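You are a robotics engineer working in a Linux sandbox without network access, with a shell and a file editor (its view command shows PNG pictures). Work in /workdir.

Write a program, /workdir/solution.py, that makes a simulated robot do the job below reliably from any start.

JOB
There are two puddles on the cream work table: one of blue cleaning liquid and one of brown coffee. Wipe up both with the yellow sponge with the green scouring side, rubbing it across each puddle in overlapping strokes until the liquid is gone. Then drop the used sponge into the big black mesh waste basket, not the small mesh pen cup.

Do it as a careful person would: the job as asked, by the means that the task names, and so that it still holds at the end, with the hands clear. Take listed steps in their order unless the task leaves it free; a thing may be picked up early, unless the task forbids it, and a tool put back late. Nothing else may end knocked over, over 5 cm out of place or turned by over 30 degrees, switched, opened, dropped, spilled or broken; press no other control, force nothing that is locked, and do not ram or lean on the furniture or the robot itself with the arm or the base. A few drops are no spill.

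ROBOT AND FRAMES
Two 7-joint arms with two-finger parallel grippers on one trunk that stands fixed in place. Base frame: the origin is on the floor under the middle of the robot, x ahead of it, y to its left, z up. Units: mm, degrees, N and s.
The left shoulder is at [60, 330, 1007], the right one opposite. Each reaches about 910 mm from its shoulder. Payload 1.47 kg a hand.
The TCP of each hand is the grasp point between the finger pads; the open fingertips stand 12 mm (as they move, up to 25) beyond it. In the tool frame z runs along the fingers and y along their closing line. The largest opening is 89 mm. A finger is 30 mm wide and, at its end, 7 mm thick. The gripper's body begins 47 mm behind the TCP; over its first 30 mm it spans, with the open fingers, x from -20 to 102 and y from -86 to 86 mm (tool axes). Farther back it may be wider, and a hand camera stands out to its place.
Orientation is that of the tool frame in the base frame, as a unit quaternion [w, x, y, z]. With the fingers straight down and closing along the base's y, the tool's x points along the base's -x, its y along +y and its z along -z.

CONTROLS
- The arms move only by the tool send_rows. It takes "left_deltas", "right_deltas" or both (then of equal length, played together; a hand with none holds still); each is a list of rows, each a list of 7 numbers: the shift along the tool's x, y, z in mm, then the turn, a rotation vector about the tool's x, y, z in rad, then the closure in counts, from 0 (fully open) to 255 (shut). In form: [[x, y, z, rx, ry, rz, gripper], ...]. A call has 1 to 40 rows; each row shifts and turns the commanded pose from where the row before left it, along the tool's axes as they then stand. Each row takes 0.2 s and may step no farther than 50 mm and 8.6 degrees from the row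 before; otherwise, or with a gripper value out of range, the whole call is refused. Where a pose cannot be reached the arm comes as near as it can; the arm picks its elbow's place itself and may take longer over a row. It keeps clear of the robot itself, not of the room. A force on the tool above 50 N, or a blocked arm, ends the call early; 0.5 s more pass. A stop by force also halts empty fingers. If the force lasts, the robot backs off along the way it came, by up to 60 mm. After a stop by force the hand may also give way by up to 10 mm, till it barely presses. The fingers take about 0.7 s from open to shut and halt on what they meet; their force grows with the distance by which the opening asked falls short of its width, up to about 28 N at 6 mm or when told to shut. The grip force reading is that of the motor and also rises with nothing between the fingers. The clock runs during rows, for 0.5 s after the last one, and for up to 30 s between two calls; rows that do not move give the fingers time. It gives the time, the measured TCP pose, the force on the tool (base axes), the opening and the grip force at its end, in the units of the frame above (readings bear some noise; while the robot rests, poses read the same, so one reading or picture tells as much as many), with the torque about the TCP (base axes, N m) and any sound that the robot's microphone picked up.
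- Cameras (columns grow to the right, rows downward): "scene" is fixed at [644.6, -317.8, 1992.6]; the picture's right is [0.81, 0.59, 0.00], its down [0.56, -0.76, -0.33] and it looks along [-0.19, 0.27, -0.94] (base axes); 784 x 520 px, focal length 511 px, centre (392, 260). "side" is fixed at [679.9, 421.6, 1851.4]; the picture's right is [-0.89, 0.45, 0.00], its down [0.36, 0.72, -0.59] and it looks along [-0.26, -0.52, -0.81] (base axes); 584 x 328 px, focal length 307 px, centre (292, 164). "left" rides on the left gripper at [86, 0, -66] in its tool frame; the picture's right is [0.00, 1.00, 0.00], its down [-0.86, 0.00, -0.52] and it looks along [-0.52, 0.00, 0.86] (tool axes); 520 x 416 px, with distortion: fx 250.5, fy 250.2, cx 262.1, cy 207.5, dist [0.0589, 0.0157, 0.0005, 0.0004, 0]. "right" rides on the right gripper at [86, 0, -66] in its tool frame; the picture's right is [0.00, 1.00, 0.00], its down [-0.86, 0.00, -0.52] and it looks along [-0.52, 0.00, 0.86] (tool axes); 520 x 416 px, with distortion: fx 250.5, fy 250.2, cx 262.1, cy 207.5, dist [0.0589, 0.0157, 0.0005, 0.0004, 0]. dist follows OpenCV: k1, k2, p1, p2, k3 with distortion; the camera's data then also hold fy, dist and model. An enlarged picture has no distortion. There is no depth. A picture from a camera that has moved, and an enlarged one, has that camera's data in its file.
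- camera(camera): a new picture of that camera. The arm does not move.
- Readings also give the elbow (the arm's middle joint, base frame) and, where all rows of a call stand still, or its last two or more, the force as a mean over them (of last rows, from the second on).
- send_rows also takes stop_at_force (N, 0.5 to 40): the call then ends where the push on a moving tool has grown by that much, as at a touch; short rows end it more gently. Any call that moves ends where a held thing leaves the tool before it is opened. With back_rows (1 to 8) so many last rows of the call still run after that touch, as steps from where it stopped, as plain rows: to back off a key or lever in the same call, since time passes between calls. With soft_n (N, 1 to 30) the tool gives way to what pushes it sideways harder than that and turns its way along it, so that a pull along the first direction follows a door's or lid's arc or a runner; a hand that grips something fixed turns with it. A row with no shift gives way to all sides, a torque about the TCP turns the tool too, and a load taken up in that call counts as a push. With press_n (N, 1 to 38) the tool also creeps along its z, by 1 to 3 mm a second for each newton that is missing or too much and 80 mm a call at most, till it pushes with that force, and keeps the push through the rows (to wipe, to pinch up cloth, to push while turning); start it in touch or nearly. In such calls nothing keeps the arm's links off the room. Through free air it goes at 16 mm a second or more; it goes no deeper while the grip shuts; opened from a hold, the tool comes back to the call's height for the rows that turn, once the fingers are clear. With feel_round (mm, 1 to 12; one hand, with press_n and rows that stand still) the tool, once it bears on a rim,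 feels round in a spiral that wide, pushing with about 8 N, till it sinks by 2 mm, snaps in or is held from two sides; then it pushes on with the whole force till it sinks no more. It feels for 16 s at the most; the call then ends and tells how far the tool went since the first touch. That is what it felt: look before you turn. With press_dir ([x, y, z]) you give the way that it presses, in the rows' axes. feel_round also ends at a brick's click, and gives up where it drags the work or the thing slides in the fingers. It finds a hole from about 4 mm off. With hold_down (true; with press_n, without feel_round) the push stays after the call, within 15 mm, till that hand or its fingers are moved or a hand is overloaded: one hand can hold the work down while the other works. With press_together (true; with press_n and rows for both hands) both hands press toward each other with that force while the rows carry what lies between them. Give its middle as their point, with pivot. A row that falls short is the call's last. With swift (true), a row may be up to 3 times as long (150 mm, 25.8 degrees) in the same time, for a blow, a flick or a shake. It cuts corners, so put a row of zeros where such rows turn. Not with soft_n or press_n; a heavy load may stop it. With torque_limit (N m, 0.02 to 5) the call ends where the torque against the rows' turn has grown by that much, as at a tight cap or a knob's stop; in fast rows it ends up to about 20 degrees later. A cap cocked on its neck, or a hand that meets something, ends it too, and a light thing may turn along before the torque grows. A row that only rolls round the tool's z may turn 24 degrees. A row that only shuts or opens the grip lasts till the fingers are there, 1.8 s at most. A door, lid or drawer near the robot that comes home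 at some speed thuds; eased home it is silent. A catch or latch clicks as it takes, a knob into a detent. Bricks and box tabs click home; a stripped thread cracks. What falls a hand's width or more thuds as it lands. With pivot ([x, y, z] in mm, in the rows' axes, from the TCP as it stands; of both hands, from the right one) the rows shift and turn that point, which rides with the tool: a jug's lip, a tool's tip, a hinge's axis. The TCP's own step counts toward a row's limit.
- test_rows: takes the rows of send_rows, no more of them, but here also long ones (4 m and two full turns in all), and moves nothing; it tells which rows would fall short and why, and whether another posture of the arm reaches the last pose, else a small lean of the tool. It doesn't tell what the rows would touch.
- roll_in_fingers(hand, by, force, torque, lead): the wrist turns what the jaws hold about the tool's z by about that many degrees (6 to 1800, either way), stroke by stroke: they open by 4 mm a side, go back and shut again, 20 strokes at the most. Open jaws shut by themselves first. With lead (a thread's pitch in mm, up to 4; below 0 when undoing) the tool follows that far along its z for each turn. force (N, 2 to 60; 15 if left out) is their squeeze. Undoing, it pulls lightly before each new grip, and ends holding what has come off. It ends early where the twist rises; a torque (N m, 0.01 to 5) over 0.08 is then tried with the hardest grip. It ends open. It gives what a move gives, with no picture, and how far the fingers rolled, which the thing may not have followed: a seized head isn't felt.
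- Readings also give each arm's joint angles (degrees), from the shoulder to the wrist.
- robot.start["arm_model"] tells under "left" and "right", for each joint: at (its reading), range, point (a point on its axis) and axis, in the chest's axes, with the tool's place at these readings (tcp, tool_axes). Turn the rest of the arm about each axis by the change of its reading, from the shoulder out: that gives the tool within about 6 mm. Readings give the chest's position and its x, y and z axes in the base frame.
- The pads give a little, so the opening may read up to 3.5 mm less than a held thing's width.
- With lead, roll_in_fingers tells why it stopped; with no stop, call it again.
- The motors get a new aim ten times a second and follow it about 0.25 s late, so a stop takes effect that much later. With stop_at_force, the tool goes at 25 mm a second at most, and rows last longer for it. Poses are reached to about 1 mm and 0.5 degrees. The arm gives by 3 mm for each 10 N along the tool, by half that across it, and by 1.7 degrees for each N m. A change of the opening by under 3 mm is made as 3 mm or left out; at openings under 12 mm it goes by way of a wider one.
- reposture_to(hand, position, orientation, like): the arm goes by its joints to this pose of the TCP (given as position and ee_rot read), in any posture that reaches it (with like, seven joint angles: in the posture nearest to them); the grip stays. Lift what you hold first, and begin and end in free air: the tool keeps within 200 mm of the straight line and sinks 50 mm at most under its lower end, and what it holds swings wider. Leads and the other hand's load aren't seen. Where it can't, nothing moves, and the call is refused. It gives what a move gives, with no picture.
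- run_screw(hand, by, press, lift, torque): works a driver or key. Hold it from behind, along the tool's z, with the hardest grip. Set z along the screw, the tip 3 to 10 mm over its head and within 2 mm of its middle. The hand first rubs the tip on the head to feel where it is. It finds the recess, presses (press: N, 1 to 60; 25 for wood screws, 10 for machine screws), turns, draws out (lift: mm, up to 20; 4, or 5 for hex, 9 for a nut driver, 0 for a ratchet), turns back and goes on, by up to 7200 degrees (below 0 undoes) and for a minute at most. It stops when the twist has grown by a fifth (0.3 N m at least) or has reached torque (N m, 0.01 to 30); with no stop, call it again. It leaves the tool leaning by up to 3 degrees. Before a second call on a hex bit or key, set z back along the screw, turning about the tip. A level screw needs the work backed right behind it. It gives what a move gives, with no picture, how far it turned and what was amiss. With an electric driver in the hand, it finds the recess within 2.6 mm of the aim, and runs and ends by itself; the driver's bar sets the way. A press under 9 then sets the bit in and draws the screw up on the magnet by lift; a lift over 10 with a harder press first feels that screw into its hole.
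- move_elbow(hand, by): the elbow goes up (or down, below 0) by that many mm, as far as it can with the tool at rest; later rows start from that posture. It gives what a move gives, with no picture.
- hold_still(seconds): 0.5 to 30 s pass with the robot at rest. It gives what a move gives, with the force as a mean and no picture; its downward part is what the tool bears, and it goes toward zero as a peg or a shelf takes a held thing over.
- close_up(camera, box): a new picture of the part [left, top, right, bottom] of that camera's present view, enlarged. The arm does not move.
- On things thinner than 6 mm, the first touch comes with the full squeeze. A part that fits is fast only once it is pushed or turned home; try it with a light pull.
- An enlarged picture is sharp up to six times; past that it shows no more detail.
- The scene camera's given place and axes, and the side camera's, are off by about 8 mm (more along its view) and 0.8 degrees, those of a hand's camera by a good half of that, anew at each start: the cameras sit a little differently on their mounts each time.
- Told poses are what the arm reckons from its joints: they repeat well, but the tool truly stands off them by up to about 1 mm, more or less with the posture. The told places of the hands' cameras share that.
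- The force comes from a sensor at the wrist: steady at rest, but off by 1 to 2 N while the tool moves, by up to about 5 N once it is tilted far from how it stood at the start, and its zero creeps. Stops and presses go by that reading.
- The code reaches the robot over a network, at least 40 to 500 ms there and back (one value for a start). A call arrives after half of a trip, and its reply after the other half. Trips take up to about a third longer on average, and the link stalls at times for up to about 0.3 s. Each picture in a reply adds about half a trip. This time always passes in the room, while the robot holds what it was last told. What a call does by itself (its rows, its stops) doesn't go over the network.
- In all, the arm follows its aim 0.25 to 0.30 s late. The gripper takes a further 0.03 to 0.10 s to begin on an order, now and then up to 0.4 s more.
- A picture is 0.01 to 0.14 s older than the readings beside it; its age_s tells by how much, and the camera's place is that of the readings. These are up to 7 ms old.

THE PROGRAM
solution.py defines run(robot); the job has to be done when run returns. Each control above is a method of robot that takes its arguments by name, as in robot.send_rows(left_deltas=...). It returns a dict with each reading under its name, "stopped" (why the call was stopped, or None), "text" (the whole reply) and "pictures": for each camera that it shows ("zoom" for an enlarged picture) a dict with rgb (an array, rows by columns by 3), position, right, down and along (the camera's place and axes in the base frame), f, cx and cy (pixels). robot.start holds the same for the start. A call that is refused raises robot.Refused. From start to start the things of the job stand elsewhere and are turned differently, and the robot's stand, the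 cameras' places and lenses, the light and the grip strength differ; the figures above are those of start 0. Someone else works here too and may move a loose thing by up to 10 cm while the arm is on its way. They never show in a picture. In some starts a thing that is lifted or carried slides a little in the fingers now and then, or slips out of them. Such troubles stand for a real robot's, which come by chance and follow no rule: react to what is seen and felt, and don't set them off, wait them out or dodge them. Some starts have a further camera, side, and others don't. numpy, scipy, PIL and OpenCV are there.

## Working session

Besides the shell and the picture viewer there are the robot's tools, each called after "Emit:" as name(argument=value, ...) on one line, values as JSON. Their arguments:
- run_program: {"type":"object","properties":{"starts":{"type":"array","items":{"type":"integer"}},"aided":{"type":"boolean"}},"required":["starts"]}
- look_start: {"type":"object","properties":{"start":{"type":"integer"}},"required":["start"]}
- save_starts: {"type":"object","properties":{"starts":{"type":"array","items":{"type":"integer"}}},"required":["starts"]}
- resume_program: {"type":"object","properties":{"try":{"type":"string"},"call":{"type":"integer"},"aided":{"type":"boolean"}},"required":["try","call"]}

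Start 0 reads:
clock: 0.0
left_position: [283.1, 150.7, 1328.2]
left_ee_rot: [0.002, 0.0, 1.0, -0.001]
left_wrist_force: [0.0, 0.0, 0.0]
left_ft_torque: [0.0, 0.0, 0.0]
left_grip_width: 88.8
left_finger_force: 0.1
left_joint angles: [45.7, -13.1, -4.7, 65.4, -1.4, 127.4, -139.6]
left_elbow: [52.0, 343.9, 1304.1]
right_position: [291.5, -131.2, 1328.5]
right_ee_rot: [0.002, -0.003, 1.0, 0.0]
right_wrist_force: [0.0, 0.0, 0.0]
right_ft_torque: [0.0, 0.0, 0.0]
right_grip_width: 88.8
right_finger_force: 0.1
right_joint angles: [47.3, -9.3, -4.9, 61.6, -1.2, 127.5, -138.7]
right_elbow: [65.9, -329.7, 1304.9]
chest position: [-0.0, -0.1, 1006.9]
chest axes: [[1.0, -0.0002, 0.0], [0.0002, 1.0, 0.0], [0.0, 0.0, 1.0]]
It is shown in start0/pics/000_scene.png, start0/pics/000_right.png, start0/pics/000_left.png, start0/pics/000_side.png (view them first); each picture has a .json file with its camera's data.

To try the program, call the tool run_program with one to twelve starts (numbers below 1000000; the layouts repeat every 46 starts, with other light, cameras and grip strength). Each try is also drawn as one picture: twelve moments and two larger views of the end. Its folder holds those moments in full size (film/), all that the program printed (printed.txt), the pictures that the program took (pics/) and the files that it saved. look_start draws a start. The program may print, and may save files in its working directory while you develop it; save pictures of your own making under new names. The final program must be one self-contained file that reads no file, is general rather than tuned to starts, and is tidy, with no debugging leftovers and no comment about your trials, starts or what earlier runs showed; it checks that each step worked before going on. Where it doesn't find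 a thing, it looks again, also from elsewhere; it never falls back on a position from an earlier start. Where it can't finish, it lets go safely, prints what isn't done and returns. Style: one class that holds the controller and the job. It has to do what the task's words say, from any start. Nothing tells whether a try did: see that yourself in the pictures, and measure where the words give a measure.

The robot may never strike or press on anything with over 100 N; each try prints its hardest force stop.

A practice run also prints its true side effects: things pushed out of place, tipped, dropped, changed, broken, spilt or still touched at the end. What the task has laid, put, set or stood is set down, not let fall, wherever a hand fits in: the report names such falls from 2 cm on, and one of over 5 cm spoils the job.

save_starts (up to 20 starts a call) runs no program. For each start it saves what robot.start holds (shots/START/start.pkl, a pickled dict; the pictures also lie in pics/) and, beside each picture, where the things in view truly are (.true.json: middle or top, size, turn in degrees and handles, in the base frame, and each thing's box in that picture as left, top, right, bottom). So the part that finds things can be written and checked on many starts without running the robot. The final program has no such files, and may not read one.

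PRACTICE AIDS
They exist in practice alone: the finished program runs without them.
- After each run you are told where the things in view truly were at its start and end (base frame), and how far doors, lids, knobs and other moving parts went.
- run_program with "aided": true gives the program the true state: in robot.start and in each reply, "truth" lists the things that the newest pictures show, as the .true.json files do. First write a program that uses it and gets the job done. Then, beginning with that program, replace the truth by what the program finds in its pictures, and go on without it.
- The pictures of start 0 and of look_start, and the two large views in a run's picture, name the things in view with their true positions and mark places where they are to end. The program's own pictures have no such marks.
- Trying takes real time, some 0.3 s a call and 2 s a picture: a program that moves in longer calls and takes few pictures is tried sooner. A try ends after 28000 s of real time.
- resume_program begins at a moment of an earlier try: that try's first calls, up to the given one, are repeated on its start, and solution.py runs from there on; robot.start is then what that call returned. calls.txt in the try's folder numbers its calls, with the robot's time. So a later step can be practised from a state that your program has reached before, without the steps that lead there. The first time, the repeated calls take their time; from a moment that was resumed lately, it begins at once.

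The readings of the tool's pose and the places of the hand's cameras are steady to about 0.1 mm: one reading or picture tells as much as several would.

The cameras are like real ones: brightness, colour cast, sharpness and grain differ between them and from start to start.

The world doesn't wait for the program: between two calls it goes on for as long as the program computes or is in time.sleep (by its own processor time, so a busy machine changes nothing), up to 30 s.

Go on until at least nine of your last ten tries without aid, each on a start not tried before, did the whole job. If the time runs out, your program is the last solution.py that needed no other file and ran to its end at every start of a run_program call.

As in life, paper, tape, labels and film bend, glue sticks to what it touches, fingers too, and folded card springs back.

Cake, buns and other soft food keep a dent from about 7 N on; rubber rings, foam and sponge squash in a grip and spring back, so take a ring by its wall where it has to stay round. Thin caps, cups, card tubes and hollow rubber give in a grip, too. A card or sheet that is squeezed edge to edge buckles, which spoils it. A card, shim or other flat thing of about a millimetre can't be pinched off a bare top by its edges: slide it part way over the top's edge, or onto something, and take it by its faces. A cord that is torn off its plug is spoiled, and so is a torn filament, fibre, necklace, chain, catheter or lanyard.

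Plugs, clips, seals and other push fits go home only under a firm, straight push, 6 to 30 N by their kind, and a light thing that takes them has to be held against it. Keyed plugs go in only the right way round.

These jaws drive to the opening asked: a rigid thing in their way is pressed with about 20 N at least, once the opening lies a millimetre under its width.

```bash
cd /workdir; ls -laR . | head -50; cat start0/pics/*.json; nproc; free -g; python3 -V
```

```text
.:
total 16
drwxr-xr-x  4 agent agent 4096 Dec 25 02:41 .
drwxr-xr-x 22 root  root  4096 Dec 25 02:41 ..
drwxr-xr-x  2 agent agent 4096 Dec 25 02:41 pics
drwxr-xr-x  3 agent agent 4096 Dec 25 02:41 start0

./pics:
total 8
drwxr-xr-x 2 agent agent 4096 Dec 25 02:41 .
drwxr-xr-x 4 agent agent 4096 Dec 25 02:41 ..

./start0:
total 12
drwxr-xr-x 3 agent agent 4096 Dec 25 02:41 .
drwxr-xr-x 4 agent agent 4096 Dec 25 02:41 ..
drwxr-xr-x 2 agent agent 4096 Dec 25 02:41 pics

./start0/pics:
total 1612
drwxr-xr-x 2 agent agent   4096 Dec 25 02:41 .
drwxr-xr-x 3 agent agent   4096 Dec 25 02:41 ..
-rw-r--r-- 1 agent agent    268 Jan  1  1970 000_left.json
-rw-r--r-- 1 agent agent 319787 Jan  1  1970 000_left.png
-rw-r--r-- 1 agent agent    270 Jan  1  1970 000_right.json
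-rw-r--r-- 1 agent agent 287346 Jan  1  1970 000_right.png
-rw-r--r-- 1 agent agent    196 Jan  1  1970 000_scene.json
-rw-r--r-- 1 agent agent 696700 Jan  1  1970 000_scene.png
-rw-r--r-- 1 agent agent    196 Jan  1  1970 000_side.json
-rw-r--r-- 1 agent agent 310223 Jan  1  1970 000_side.png
{"position": [196.5, 150.7, 1393.5], "right": [-0.0, 1.0, -0.0018], "down": [0.8545, 0.001, 0.5194], "along": [0.5194, -0.0015, -0.8545], "f": 250.5, "cx": 262.1, "cy": 207.5, "fy": 250.2, "dist": [0.0589, 0.0157, 0.0005, 0.0004, 0], "model": "radial", "age_s": 0.031}{"position": [203.5, -132.3, 1394.1], "right": [-0.007, 1.0, -0.0003], "down": [0.8545, 0.0061, 0.5193], "along": [0.5193, 0.0034, -0.8546], "f": 250.5, "cx": 262.1, "cy": 207.5, "fy": 250.2, "dist": [0.0589, 0.0157, 0.0005, 0.0004, 0], "model": "radial", "age_s": 0.04}{"position": [644.6, -317.8, 1992.6], "right": [0.8074, 0.5899, 0.0], "down": [0.5568, -0.7621, -0.3303], "along": [-0.1949, 0.2667, -0.9439], "f": 510.7, "cx": 392.0, "cy": 260.0, "age_s": 0.069}{"position": [679.9, 421.6, 1851.4], "right": [-0.8928, 0.4505, 0.0], "down": [0.3646, 0.7226, -0.5874], "along": [-0.2646, -0.5244, -0.8093], "f": 307.3, "cx": 292.0, "cy": 164.0, "age_s": 0.072}2
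               total        used        free      shared  buff/cache   available
Mem:               3           0           3           0           0           3
Swap:              0           0           0
Python 3.13.15
```

View /workdir/start0/pics/000_scene.png

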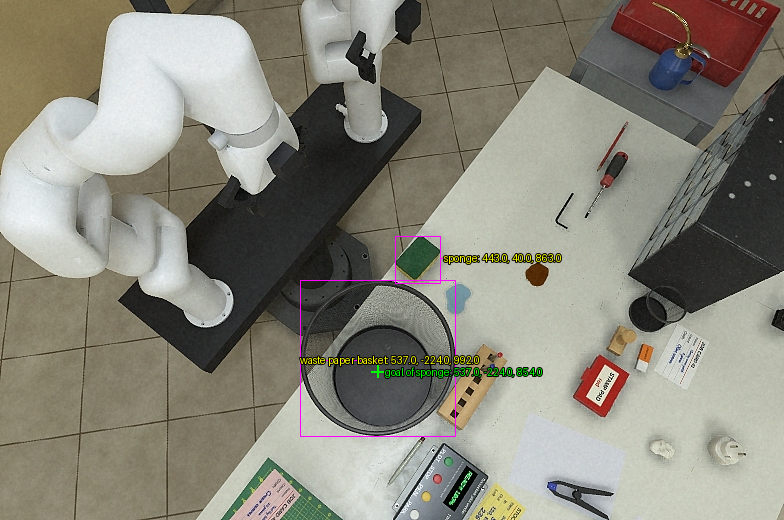

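View /workdir/start0/pics/000_right.png

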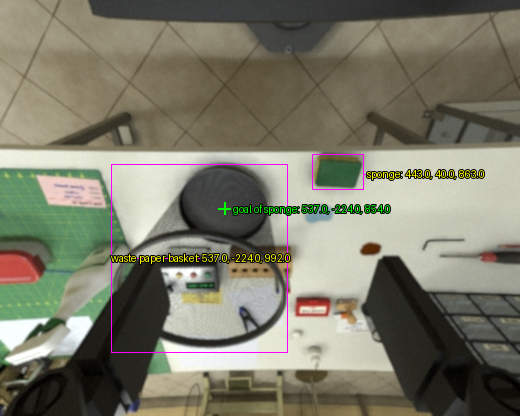

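View /workdir/start0/pics/000_left.png

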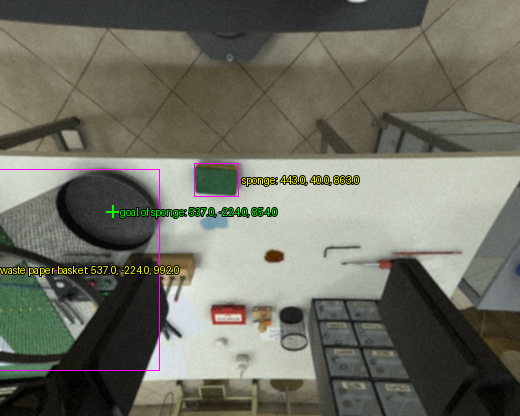

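View /workdir/start0/pics/000_side.png

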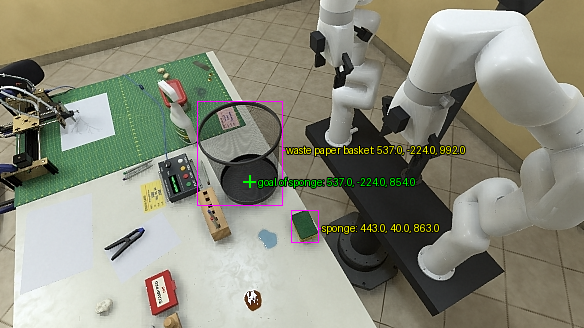

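Emit:
save_starts(starts=[0,1,2,3,4,5,6,7,8,9,10,11,12,13,14,15,16,17,18,19])

```text
shots/0: start.pkl, pics/000_scene.true.json, pics/000_right.true.json, pics/000_left.true.json, pics/000_side.true.json
shots/1: start.pkl, pics/000_scene.true.json, pics/000_right.true.json, pics/000_left.true.json, pics/000_side.true.json
shots/2: start.pkl, pics/000_scene.true.json, pics/000_right.true.json, pics/000_left.true.json, pics/000_side.true.json
shots/3: start.pkl, pics/000_scene.true.json, pics/000_right.true.json, pics/000_left.true.json, pics/000_side.true.json
shots/4: start.pkl, pics/000_scene.true.json, pics/000_right.true.json, pics/000_left.true.json, pics/000_side.true.json
shots/5: start.pkl, pics/000_scene.true.json, pics/000_right.true.json, pics/000_left.true.json, pics/000_side.true.json
shots/6: start.pkl, pics/000_scene.true.json, pics/000_right.true.json, pics/000_left.true.json, pics/000_side.true.json
shots/7: start.pkl, pics/000_scene.true.json, pics/000_right.true.json, pics/000_left.true.json, pics/000_side.true.json
shots/8: start.pkl, pics/000_scene.true.json, pics/000_right.true.json, pics/000_left.true.json, pics/000_side.true.json
shots/9: start.pkl, pics/000_scene.true.json, pics/000_right.true.json, pics/000_left.true.json, pics/000_side.true.json
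shots/10: start.pkl, pics/000_scene.true.json, pics/000_right.true.json, pics/000_left.true.json, pics/000_side.true.json
shots/11: start.pkl, pics/000_scene.true.json, pics/000_right.true.json, pics/000_left.true.json, pics/000_side.true.json
shots/12: start.pkl, pics/000_scene.true.json, pics/000_right.true.json, pics/000_left.true.json, pics/000_side.true.json
shots/13: start.pkl, pics/000_scene.true.json, pics/000_right.true.json, pics/000_left.true.json, pics/000_side.true.json
shots/14: start.pkl, pics/000_scene.true.json, pics/000_right.true.json, pics/000_left.true.json, pics/000_side.true.json
shots/15: start.pkl, pics/000_scene.true.json, pics/000_right.true.json, pics/000_left.true.json, pics/000_side.true.json
shots/16: start.pkl, pics/000_scene.true.json, pics/000_right.true.json, pics/000_left.true.json, pics/000_side.true.json
shots/17: start.pkl, pics/000_scene.true.json, pics/000_right.true.json, pics/000_left.true.json, pics/000_side.true.json
shots/18: start.pkl, pics/000_scene.true.json, pics/000_right.true.json, pics/000_left.true.json, pics/000_side.true.json
shots/19: start.pkl, pics/000_scene.true.json, pics/000_right.true.json, pics/000_left.true.json, pics/000_side.true.json
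```

```bash
cd /workdir; ls -R shots/1; cat shots/1/pics/*.true.json; python3 -c "
import pickle
d=pickle.load(open('shots/1/start.pkl','rb'))
for k,v in d.items():
    if k=='pictures':
        for c,p in v.items(): print(c,{a:(b if a!='rgb' else b.shape) for a,b in p.items()})
    else: print(k,repr(v))
"; pip list 2>/dev/null
```

```text
shots/1:
pics
start.pkl

shots/1/pics:
000_left.json
000_left.png
000_left.true.json
000_right.json
000_right.png
000_right.true.json
000_scene.json
000_scene.png
000_scene.true.json
000_side.json
000_side.png
000_side.true.json
{"time_s": 0.0, "things": [{"name": "sponge", "centre": [549.0, 157.0, 863.0], "corners": [[593.0, 188.0, 850.0], [538.0, 210.0, 850.0], [505.0, 126.0, 876.0], [561.0, 104.0, 850.0]], "top_z": 879.0, "box": [240, 199, 284, 235]}, {"name": "waste paper basket", "centre": [540.0, -250.0, 992.0], "size": [260.0, 260.0, 290.0], "yaw": -90.0, "tilt": 0, "foot_top_z": [847.0, 1137.0], "box": [-14, 169, 145, 365]}]}{"time_s": 0.0, "things": [{"name": "sponge", "centre": [549.0, 157.0, 863.0], "corners": [[593.0, 188.0, 850.0], [538.0, 210.0, 850.0], [505.0, 126.0, 876.0], [561.0, 104.0, 850.0]], "top_z": 879.0, "box": [337, 191, 386, 229]}, {"name": "waste paper basket", "centre": [540.0, -250.0, 992.0], "size": [260.0, 260.0, 290.0], "yaw": -90.0, "tilt": 0, "foot_top_z": [847.0, 1137.0], "box": [58, 163, 242, 353]}]}{"time_s": 0.0, "things": [{"name": "sponge", "centre": [549.0, 157.0, 863.0], "corners": [[593.0, 188.0, 850.0], [538.0, 210.0, 850.0], [505.0, 126.0, 876.0], [561.0, 104.0, 850.0]], "top_z": 879.0, "box": [461, 233, 507, 273]}, {"name": "waste paper basket", "centre": [540.0, -250.0, 992.0], "size": [260.0, 260.0, 290.0], "yaw": -90.0, "tilt": 0, "foot_top_z": [847.0, 1137.0], "box": [284, 281, 437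, 434]}]}{"time_s": 0.0, "things": [{"name": "sponge", "centre": [549.0, 157.0, 863.0], "corners": [[593.0, 188.0, 850.0], [538.0, 210.0, 850.0], [505.0, 126.0, 876.0], [561.0, 104.0, 850.0]], "top_z": 879.0, "box": [364, 246, 403, 278]}, {"name": "waste paper basket", "centre": [540.0, -250.0, 992.0], "size": [260.0, 260.0, 290.0], "yaw": -90.0, "tilt": 0, "foot_top_z": [847.0, 1137.0], "box": [158, 157, 278, 311]}]}stopped None
text 'clock: 0.0\nleft_position: [282.1, 151.7, 1328.1]\nleft_ee_rot: [-0.001, 0.0, 1.0, 0.0]\nleft_wrist_force: [0.0, 0.0, 0.0]\nleft_ft_torque: [0.0, 0.0, 0.0]\nleft_grip_width: 88.9\nleft_finger_force: 0.0\nleft_joint angles: [43.5, -13.0, -3.3, 65.4, -0.9, 127.7, -140.1]\nleft_elbow: [51.0, 343.2, 1304.1]\nright_position: [307.6, -89.1, 1328.2]\nright_ee_rot: [0.0, 0.0, 1.0, 0.0]\nright_wrist_force: [0.0, 0.0, 0.0]\nright_ft_torque: [0.0, 0.0, 0.0]\nright_grip_width: 88.9\nright_finger_force: 0.0\nright_joint angles: [39.8, -0.4, 4.4, 51.7, 0.0, 128.7, -135.8]\nright_elbow: [96.0, -295.1, 1300.0]\nchest position: [0.0, -0.1, 1007.0]\nchest axes: [[1.0, -0.0002, 0.0], [0.0002, 1.0, 0.0], [0.0, 0.0, 1.0]]'
clock 0.0
left_position [282.1, 151.7, 1328.1]
left_ee_rot [-0.001, 0.0, 1.0, 0.0]
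left_wrist_force [0.0, 0.0, 0.0]
left_ft_torque [0.0, 0.0, 0.0]
left_grip_width 88.9
left_finger_force 0.0
left_joint angles [43.5, -13.0, -3.3, 65.4, -0.9, 127.7, -140.1]
left_elbow [51.0, 343.2, 1304.1]
right_position [307.6, -89.1, 1328.2]
right_ee_rot [0.0, 0.0, 1.0, 0.0]
right_wrist_force [0.0, 0.0, 0.0]
right_ft_torque [0.0, 0.0, 0.0]
right_grip_width 88.9
right_finger_force 0.0
right_joint angles [39.8, -0.4, 4.4, 51.7, 0.0, 128.7, -135.8]
right_elbow [96.0, -295.1, 1300.0]
chest position [0.0, -0.1, 1007.0]
chest axes [[1.0, -0.0002, 0.0], [0.0002, 1.0, 0.0], [0.0, 0.0, 1.0]]
scene {'position': array([ 679.6, -337.1, 1967. ]), 'right': array([0.757 , 0.6534, 0.    ]), 'down': array([ 0.6085, -0.7049, -0.3645]), 'along': array([-0.2382,  0.2759, -0.9312]), 'f': 491.3, 'cx': 392.0, 'cy': 260.0, 'age_s': 0.1, 'rgb': (520, 784, 3)}
right {'position': array([ 219.6,  -89.1, 1393.9]), 'right': array([-1.e-04,  1.e+00,  0.e+00]), 'down': array([8.563e-01, 1.000e-04, 5.165e-01]), 'along': array([ 5.165e-01,  1.000e-04, -8.563e-01]), 'f': 250.5, 'cx': 262.1, 'cy': 207.5, 'fy': 250.2, 'dist': array([0.0589, 0.0157, 0.0005, 0.0004, 0.    ]), 'model': 'radial', 'age_s': 0.1, 'rgb': (416, 520, 3)}
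left {'position': array([ 196. ,  151.6, 1393.7]), 'right': array([-1.4e-03,  1.0e+00,  3.0e-04]), 'down': array([0.8571, 0.001 , 0.5151]), 'along': array([ 0.5151,  0.001 , -0.8571]), 'f': 250.5, 'cx': 262.1, 'cy': 207.5, 'fy': 250.2, 'dist': array([0.0589, 0.0157, 0.0005, 0.0004, 0.    ]), 'model': 'radial', 'age_s': 0.122, 'rgb': (416, 520, 3)}
side {'position': array([1206.8, -158.6, 1633. ]), 'right': array([0.101 , 0.9949, 0.    ]), 'down': array([ 0.5442, -0.0553, -0.8371]), 'along': array([-0.8328,  0.0846, -0.547 ]), 'f': 369.3, 'cx': 292.0, 'cy': 164.0, 'age_s': 0.115, 'rgb': (328, 584, 3)}
arm_model {'left': {'at': [43.5, -13.05, -3.25, 65.36, -0.88, 127.74, -140.15], 'range': [[-175.0, 175.0], [-116.0, 118.0], [-175.0, 175.0], [-3.0, 181.0], [-175.0, 175.0], [-95.0, 178.0], [-175.0, 175.0]], 'point': [[60.0, 330.0, 0.0], [60.0, 330.0, 0.0], [12.0, 375.5, 285.4], [51.1, 342.5, 297.3], [223.9, 200.4, 567.9], [223.9, 200.4, 567.9], [282.2, 151.8, 470.8]], 'axis': [[0.0, 0.0, -1.0], [0.6883, 0.7254, 0.0], [0.1637, -0.1554, -0.9742], [0.6472, 0.7622, -0.0128], [-0.6085, 0.5064, -0.611], [0.64, 0.7684, -0.0006], [0.0015, -0.0004, 1.0]], 'slides': [False, False, False, False, False, False, False], 'tcp': [282.0, 151.8, 321.0], 'tool_axes': [[-1.0, -0.0011, 0.0015], [-0.0011, 1.0, 0.0004], [-0.0015, 0.0004, -1.0]]}, 'right': {'at': [39.8, -0.36, 4.37, 51.68, 0.04, 128.69, -135.8], 'range': [[-175.0, 175.0], [-116.0, 118.0], [-175.0, 175.0], [-3.0, 181.0], [-175.0, 175.0], [-95.0, 178.0], [-175.0, 175.0]], 'point': [[60.0, -330.0, 0.0], [60.0, -330.0, 0.0], [58.6, -331.2, 293.0], [96.3, -294.6, 293.3], [253.2, -141.9, 567.9], [253.2, -141.9, 567.9], [307.7, -88.9, 470.9]], 'axis': [[0.0, 0.0, 1.0], [-0.6402, 0.7682, 0.0], [-0.0048, -0.004, 1.0], [-0.6968, 0.7172, -0.0005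], [0.5597, 0.5442, 0.625], [-0.6972, 0.7169, 0.0001], [-0.0002, 0.0, -1.0]], 'slides': [False, False, False, False, False, False, False], 'tcp': [307.6, -88.9, 321.1], 'tool_axes': [[-1.0, 0.0001, 0.0002], [0.0001, 1.0, 0.0], [-0.0002, 0.0, -1.0]]}}
```

```bash
cd /workdir; mkdir -p dev view; cat > dev/sheet.py <<'E'
import sys,pickle,cv2,numpy as np
def sheet(starts,cam,name,cols=2,scale=1):
    ims=[]
    for s in starts:
        d=pickle.load(open(f'shots/{s}/start.pkl','rb'))
        im=np.ascontiguousarray(d['pictures'][cam]['rgb'][:,:,::-1])
        im=cv2.resize(im,None,fx=scale,fy=scale,interpolation=cv2.INTER_AREA)
        cv2.putText(im,str(s),(5,25),0,0.9,(0,0,255),2)
        ims.append(im)
    h=max(i.shape[0] for i in ims);w=max(i.shape[1] for i in ims)
    rows=(len(ims)+cols-1)//cols
    out=np.zeros((rows*h,cols*w,3),np.uint8)
    for k,i in enumerate(ims): out[k//cols*h:k//cols*h+i.shape[0],k%cols*w:k%cols*w+i.shape[1]]=i
    cv2.imwrite(name,out)
if __name__=='__main__':
    sheet(range(1,7),'scene','view/a.png')
    sheet(range(7,13),'scene','view/b.png')
    sheet(range(13,19),'scene','view/c.png')
E
python3 dev/sheet.py; python3 -c "
import json,pickle
for s in range(20):
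    d=pickle.load(open(f'shots/{s}/start.pkl','rb'))
    t=json.load(open(f'shots/{s}/pics/000_scene.true.json'))['things']
    print(s,[(x['name'][:6],x['centre'],x.get('size'),x.get('top_z')) for x in t],d['left_position'],d['right_position'],d['chest position'],list(d['pictures']), d['pictures']['scene']['position'])
"
```

```text
0 [('sponge', [443.0, 40.0, 863.0], None, 879.0), ('waste ', [537.0, -224.0, 992.0], [260.0, 260.0, 290.0], None)] [283.1, 150.7, 1328.2] [291.5, -131.2, 1328.5] [-0.0, -0.1, 1006.9] ['scene', 'right', 'left', 'side'] [ 644.6 -317.8 1992.6]
1 [('sponge', [549.0, 157.0, 863.0], None, 879.0), ('waste ', [540.0, -250.0, 992.0], [260.0, 260.0, 290.0], None)] [282.1, 151.7, 1328.1] [307.6, -89.1, 1328.2] [0.0, -0.1, 1007.0] ['scene', 'right', 'left', 'side'] [ 679.6 -337.1 1967. ]
2 [('sponge', [517.0, 398.0, 863.0], None, 879.0), ('waste ', [590.0, -250.0, 992.0], [260.0, 260.0, 290.0], None)] [279.8, 157.6, 1328.3] [305.2, -97.6, 1328.0] [0.1, -0.0, 1007.0] ['scene', 'right', 'left', 'side'] [ 626.3   88.  2096.5]
3 [('sponge', [576.0, 214.0, 863.0], None, 879.0), ('waste ', [563.0, -297.0, 992.0], [260.0, 260.0, 290.0], None)] [298.4, 116.1, 1328.4] [288.3, -140.1, 1328.6] [-0.3, 0.1, 1007.1] ['scene', 'right', 'left', 'side'] [ 595.4  146.8 2026. ]
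4 [('sponge', [509.0, -45.0, 863.0], None, 879.0), ('waste ', [562.0, -351.0, 992.0], [260.0, 260.0, 290.0], None)] [311.0, 77.4, 1328.4] [279.9, -155.3, 1327.2] [-0.1, -0.1, 1007.3] ['scene', 'right', 'left', 'side'] [ 446.7 -330.2 2044.1]
5 [('sponge', [519.0, 430.0, 863.0], None, 879.0), ('waste ', [590.0, -250.0, 992.0], [260.0, 260.0, 290.0], None)] [274.7, 165.1, 1328.4] [315.0, -58.1, 1328.1] [-0.0, 0.1, 1007.0] ['scene', 'right', 'left', 'side'] [ 637.8  197.7 2104.2]
6 [('sponge', [553.0, 122.0, 863.0], None, 879.0), ('waste ', [640.0, -300.0, 992.0], [260.0, 260.0, 290.0], None)] [293.7, 127.8, 1328.0] [284.4, -147.6, 1328.1] [0.0, 0.1, 1007.0] ['scene', 'right', 'left', 'side'] [ 612.6 -358.9 2014.9]
7 [('sponge', [545.0, 155.0, 863.0], None, 879.0), ('waste ', [543.0, -236.0, 992.0], [260.0, 260.0, 290.0], None)] [293.7, 126.6, 1327.9] [304.3, -97.7, 1328.3] [0.1, 0.1, 1007.0] ['scene', 'right', 'left', 'side'] [ 504.3   30.8 2023. ]
8 [('sponge', [440.0, 73.0, 863.0], None, 879.0), ('waste ', [540.0, -200.0, 992.0], [260.0, 260.0, 290.0], None)] [273.1, 166.7, 1327.9] [304.8, -98.6, 1328.2] [-0.1, -0.0, 1007.0] ['scene', 'right', 'left', 'side'] [ 744.5 -148.9 2001.8]
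9 [('sponge', [503.0, 343.0, 863.0], None, 879.0), ('waste ', [540.0, -250.0, 992.0], [260.0, 260.0, 290.0], None)] [281.6, 152.8, 1327.7] [303.6, -101.6, 1327.5] [-0.0, 0.1, 1006.9] ['scene', 'right', 'left', 'side'] [ 765.5   93.8 2031.7]
10 [('sponge', [646.0, 276.0, 863.0], None, 879.0), ('waste ', [640.0, -250.0, 992.0], [260.0, 260.0, 290.0], None)] [287.7, 141.8, 1327.5] [307.5, -90.5, 1327.7] [0.1, 0.2, 1007.1] ['scene', 'right', 'left', 'side'] [ 409.    27.8 2054.2]
11 [('sponge', [634.0, 168.0, 863.0], None, 879.0), ('waste ', [590.0, -250.0, 992.0], [260.0, 260.0, 290.0], None)] [282.7, 150.2, 1328.4] [293.6, -127.0, 1328.4] [-0.1, 0.0, 1007.1] ['scene', 'right', 'left', 'side'] [ 588.4 -303.  2005. ]
12 [('sponge', [531.0, 203.0, 863.0], None, 879.0), ('waste ', [567.0, -156.0, 992.0], [260.0, 260.0, 290.0], None)] [259.3, 188.9, 1328.1] [314.9, -55.5, 1327.4] [0.0, 0.4, 1007.1] ['scene', 'right', 'left', 'side'] [ 565.    38.3 2033.5]
13 [('sponge', [515.0, 86.0, 863.0], None, 879.0), ('waste ', [563.0, -274.0, 992.0], [260.0, 260.0, 290.0], None)] [290.2, 136.4, 1328.1] [280.5, -154.8, 1328.1] [0.1, 0.0, 1006.9] ['scene', 'right', 'left', 'side'] [ 768.3 -154.6 2003.4]
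14 [('sponge', [542.0, 187.0, 863.0], None, 879.0), ('waste ', [640.0, -250.0, 992.0], [260.0, 260.0, 290.0], None)] [281.2, 153.3, 1328.1] [309.9, -80.8, 1328.4] [-0.0, 0.0, 1007.0] ['scene', 'right', 'left', 'side'] [ 704.6 -184.6 2022.6]
15 [('sponge', [490.0, 267.0, 863.0], None, 879.0), ('waste ', [543.0, -267.0, 992.0], [260.0, 260.0, 290.0], None)] [287.0, 142.5, 1328.3] [288.6, -139.8, 1327.5] [0.0, 0.1, 1006.9] ['scene', 'right', 'left', 'side'] [ 568.   294.  1999.7]
16 [('sponge', [471.0, 398.0, 863.0], None, 879.0), ('waste ', [540.0, -200.0, 992.0], [260.0, 260.0, 290.0], None)] [250.1, 200.0, 1328.2] [317.8, -38.4, 1327.8] [-0.0, 0.1, 1007.1] ['scene', 'right', 'left', 'side'] [ 674.9  -44.7 2059.3]
17 [('sponge', [595.0, 290.0, 863.0], None, 879.0), ('waste ', [590.0, -300.0, 992.0], [260.0, 260.0, 290.0], None)] [295.0, 123.5, 1328.1] [294.3, -126.4, 1327.8] [-0.0, 0.1, 1006.9] ['scene', 'right', 'left', 'side'] [ 586.2 -240.6 2061. ]
18 [('sponge', [455.0, 171.0, 863.0], None, 879.0), ('waste ', [540.0, -250.0, 992.0], [260.0, 260.0, 290.0], None)] [288.6, 138.8, 1328.1] [306.5, -96.1, 1327.9] [0.0, -0.1, 1007.0] ['scene', 'right', 'left', 'side'] [ 364.7 -118.1 2041.2]
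19 [('sponge', [618.0, 278.0, 863.0], None, 879.0), ('waste ', [590.0, -250.0, 992.0], [260.0, 260.0, 290.0], None)] [275.9, 162.8, 1328.1] [308.9, -82.2, 1328.7] [0.2, -0.0, 1007.0] ['scene', 'right', 'left', 'side'] [ 394.7 -264.6 2021.1]
```

View /workdir/view/a.png

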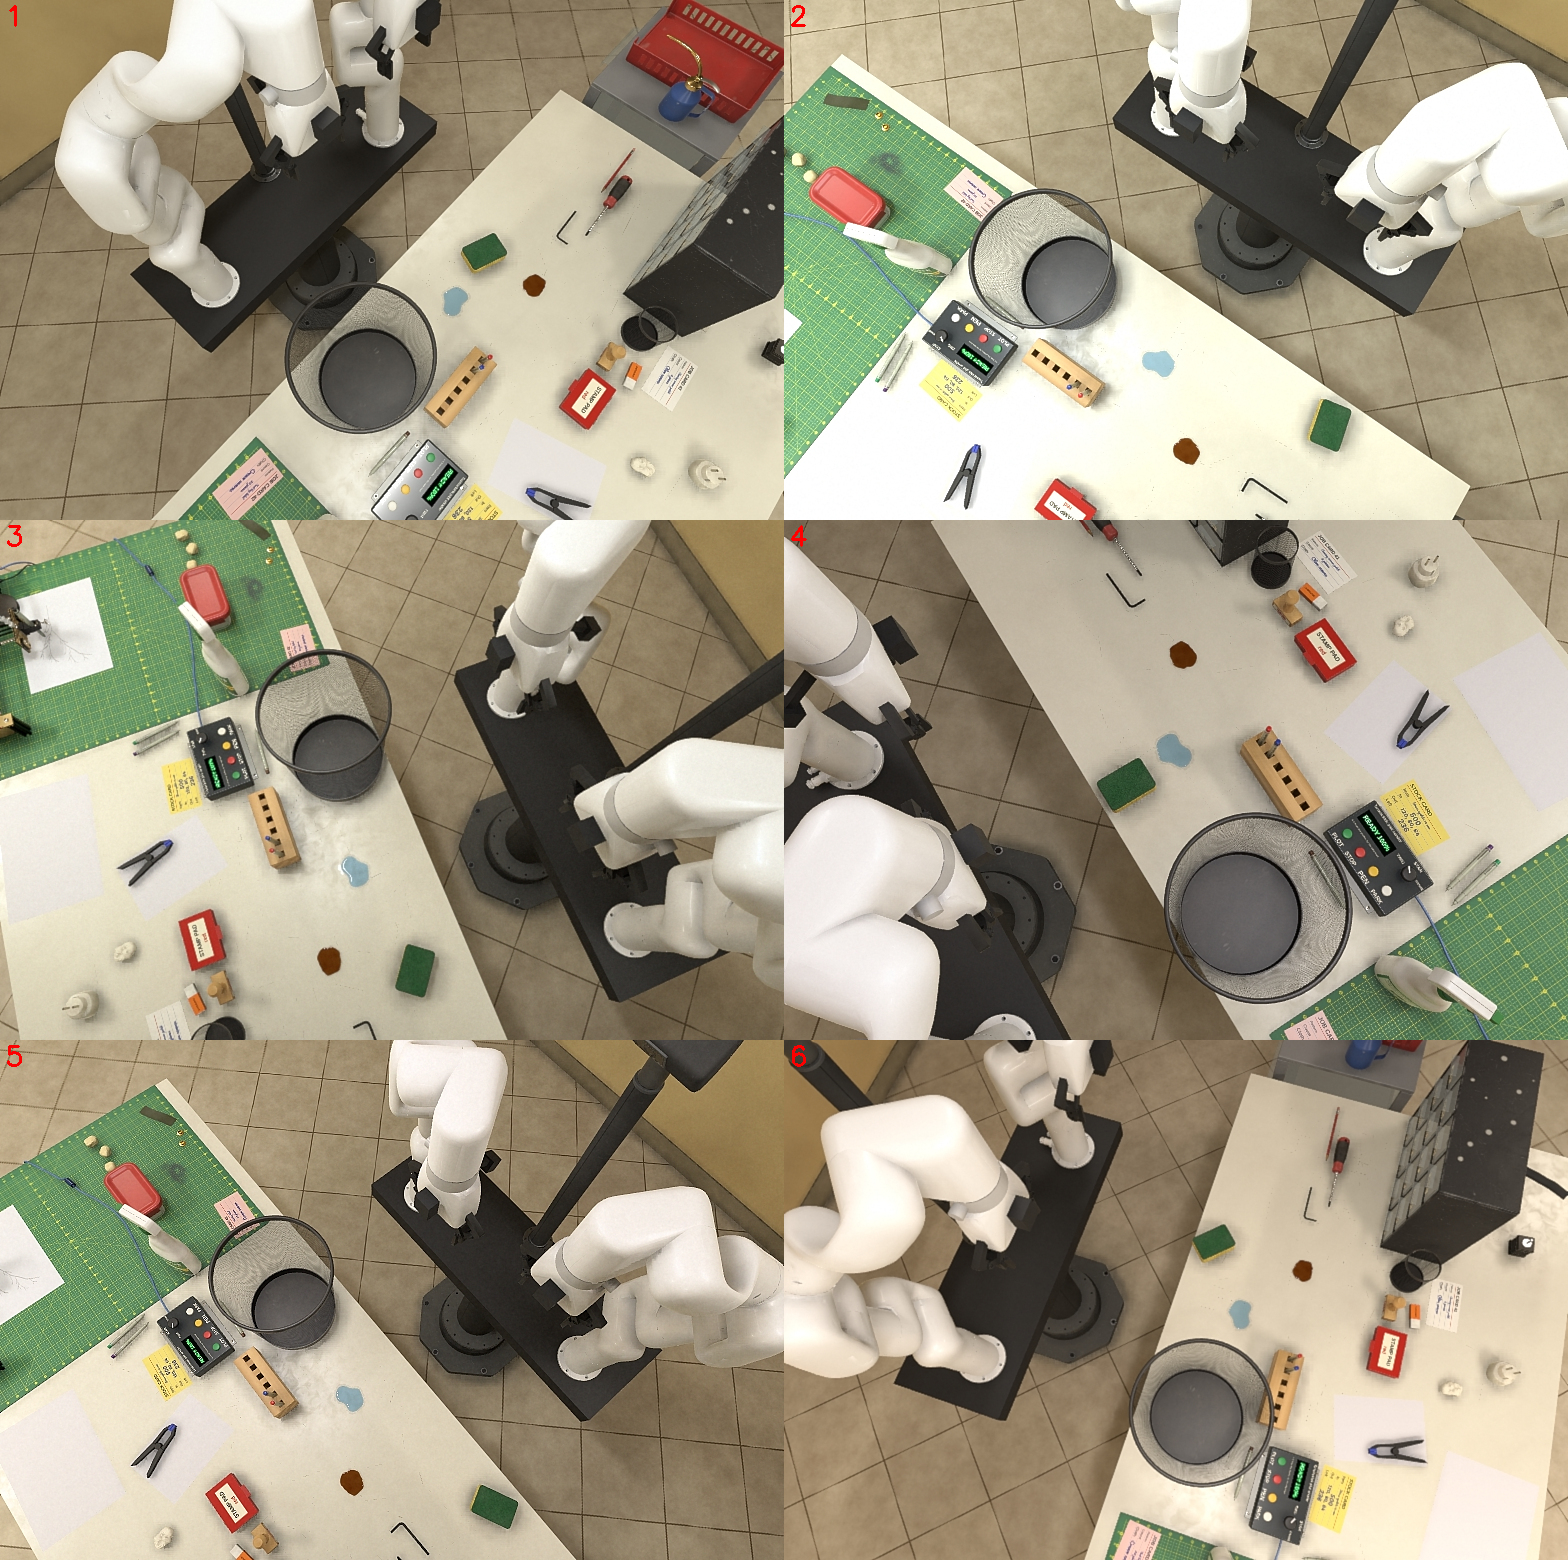

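View /workdir/view/b.png

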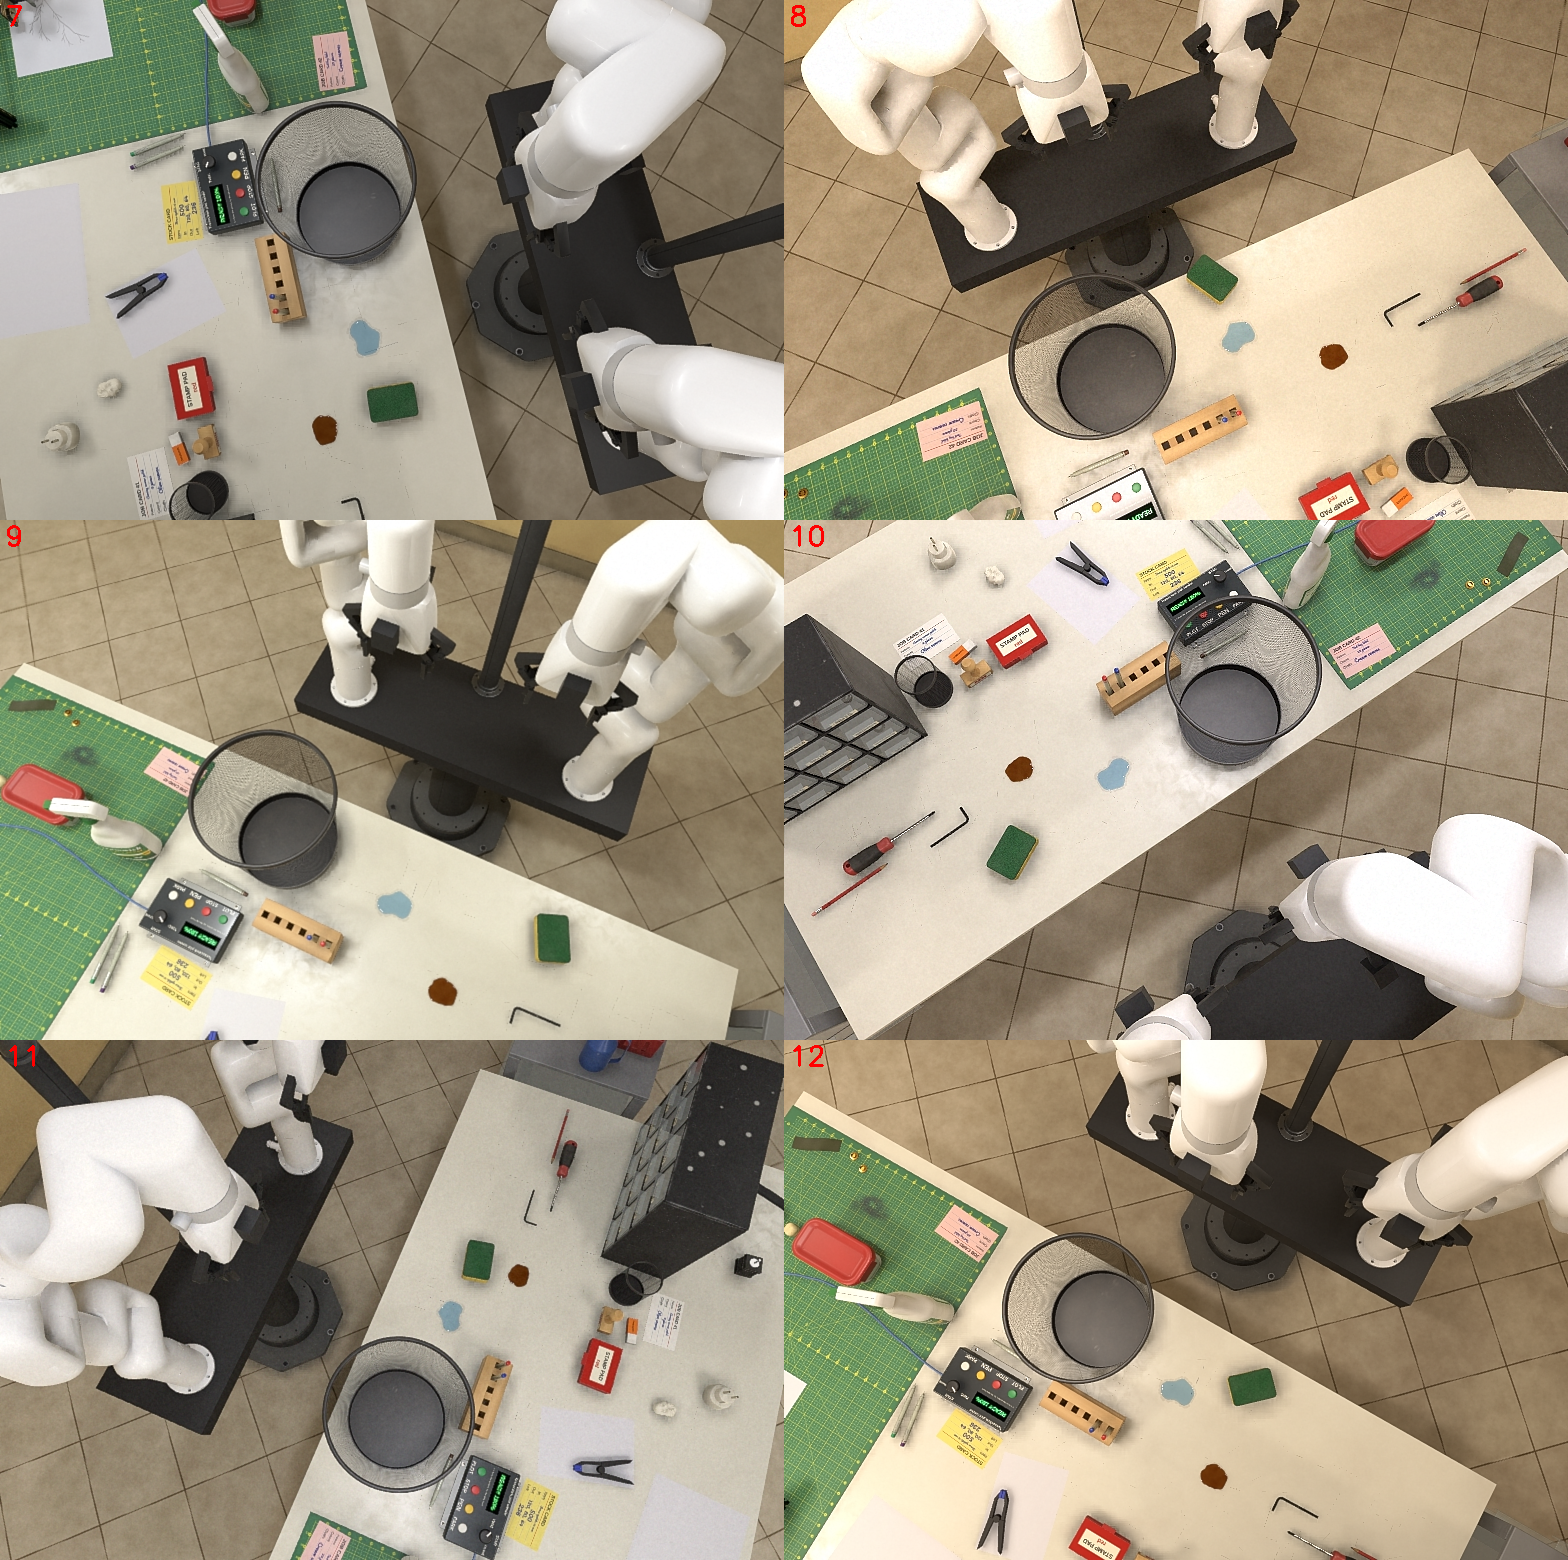

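```bash
cd /workdir; cat > dev/geo.py <<'E'
import pickle,cv2,json,numpy as np
def load(s): return pickle.load(open(f'/workdir/shots/{s}/start.pkl','rb'))
def truth(s): return json.load(open(f'/workdir/shots/{s}/pics/000_scene.true.json'))['things']
def project(c,P):
    d=np.asarray(P,float)-c['position']
    z=d@np.asarray(c['along']);x=d@np.asarray(c['right'])/z;y=d@np.asarray(c['down'])/z
    if c.get('dist') is not None:
        k1,k2,p1,p2,k3=c['dist'];r2=x*x+y*y;g=1+k1*r2+k2*r2**2+k3*r2**3
        x,y=x*g+2*p1*x*y+p2*(r2+2*x*x),y*g+p1*(r2+2*y*y)+2*p2*x*y
    return np.stack([c['f']*x+c['cx'],c.get('fy',c['f'])*y+c['cy']],-1)
def ortho(c,z,x0,x1,y0,y1,res):
    X,Y=np.meshgrid(np.arange(x1,x0,-res),np.arange(y1,y0,-res),indexing='ij')
    uv=project(c,np.stack([X,Y,np.full_like(X,z,dtype=float)],-1)).astype(np.float32)
    return cv2.remap(c['rgb'],uv[...,0]-.5,uv[...,1]-.5,cv2.INTER_LINEAR)
def tile(ims,cols,name,labels=None):
    h=max(i.shape[0] for i in ims);w=max(i.shape[1] for i in ims)
    rows=(len(ims)+cols-1)//cols
    out=np.zeros((rows*h,cols*w,3),np.uint8)
    for k,i in enumerate(ims):
        i=np.ascontiguousarray(i[:,:,::-1]) if i.ndim==3 else cv2.cvtColor(i,cv2.COLOR_GRAY2BGR)
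        if labels is not None: cv2.putText(i,str(labels[k]),(5,20),0,0.6,(0,0,255),2)
        out[k//cols*h:k//cols*h+i.shape[0],k%cols*w:k%cols*w+i.shape[1]]=i
    cv2.imwrite(name,out)
E
cat > dev/t1.py <<'E'
from geo import *
ims=[]
for s in range(20):
    d=load(s); ims.append(ortho(d['pictures']['scene'],847,300,1000,-500,600,3))
tile(ims,4,'/workdir/view/a.png',range(20))
ims=[load(s)['pictures']['left']['rgb'] for s in range(1,10)]
tile(ims,3,'/workdir/view/b.png',range(1,10))
E
cd dev; python3 t1.py
```

```text
(no output)
```

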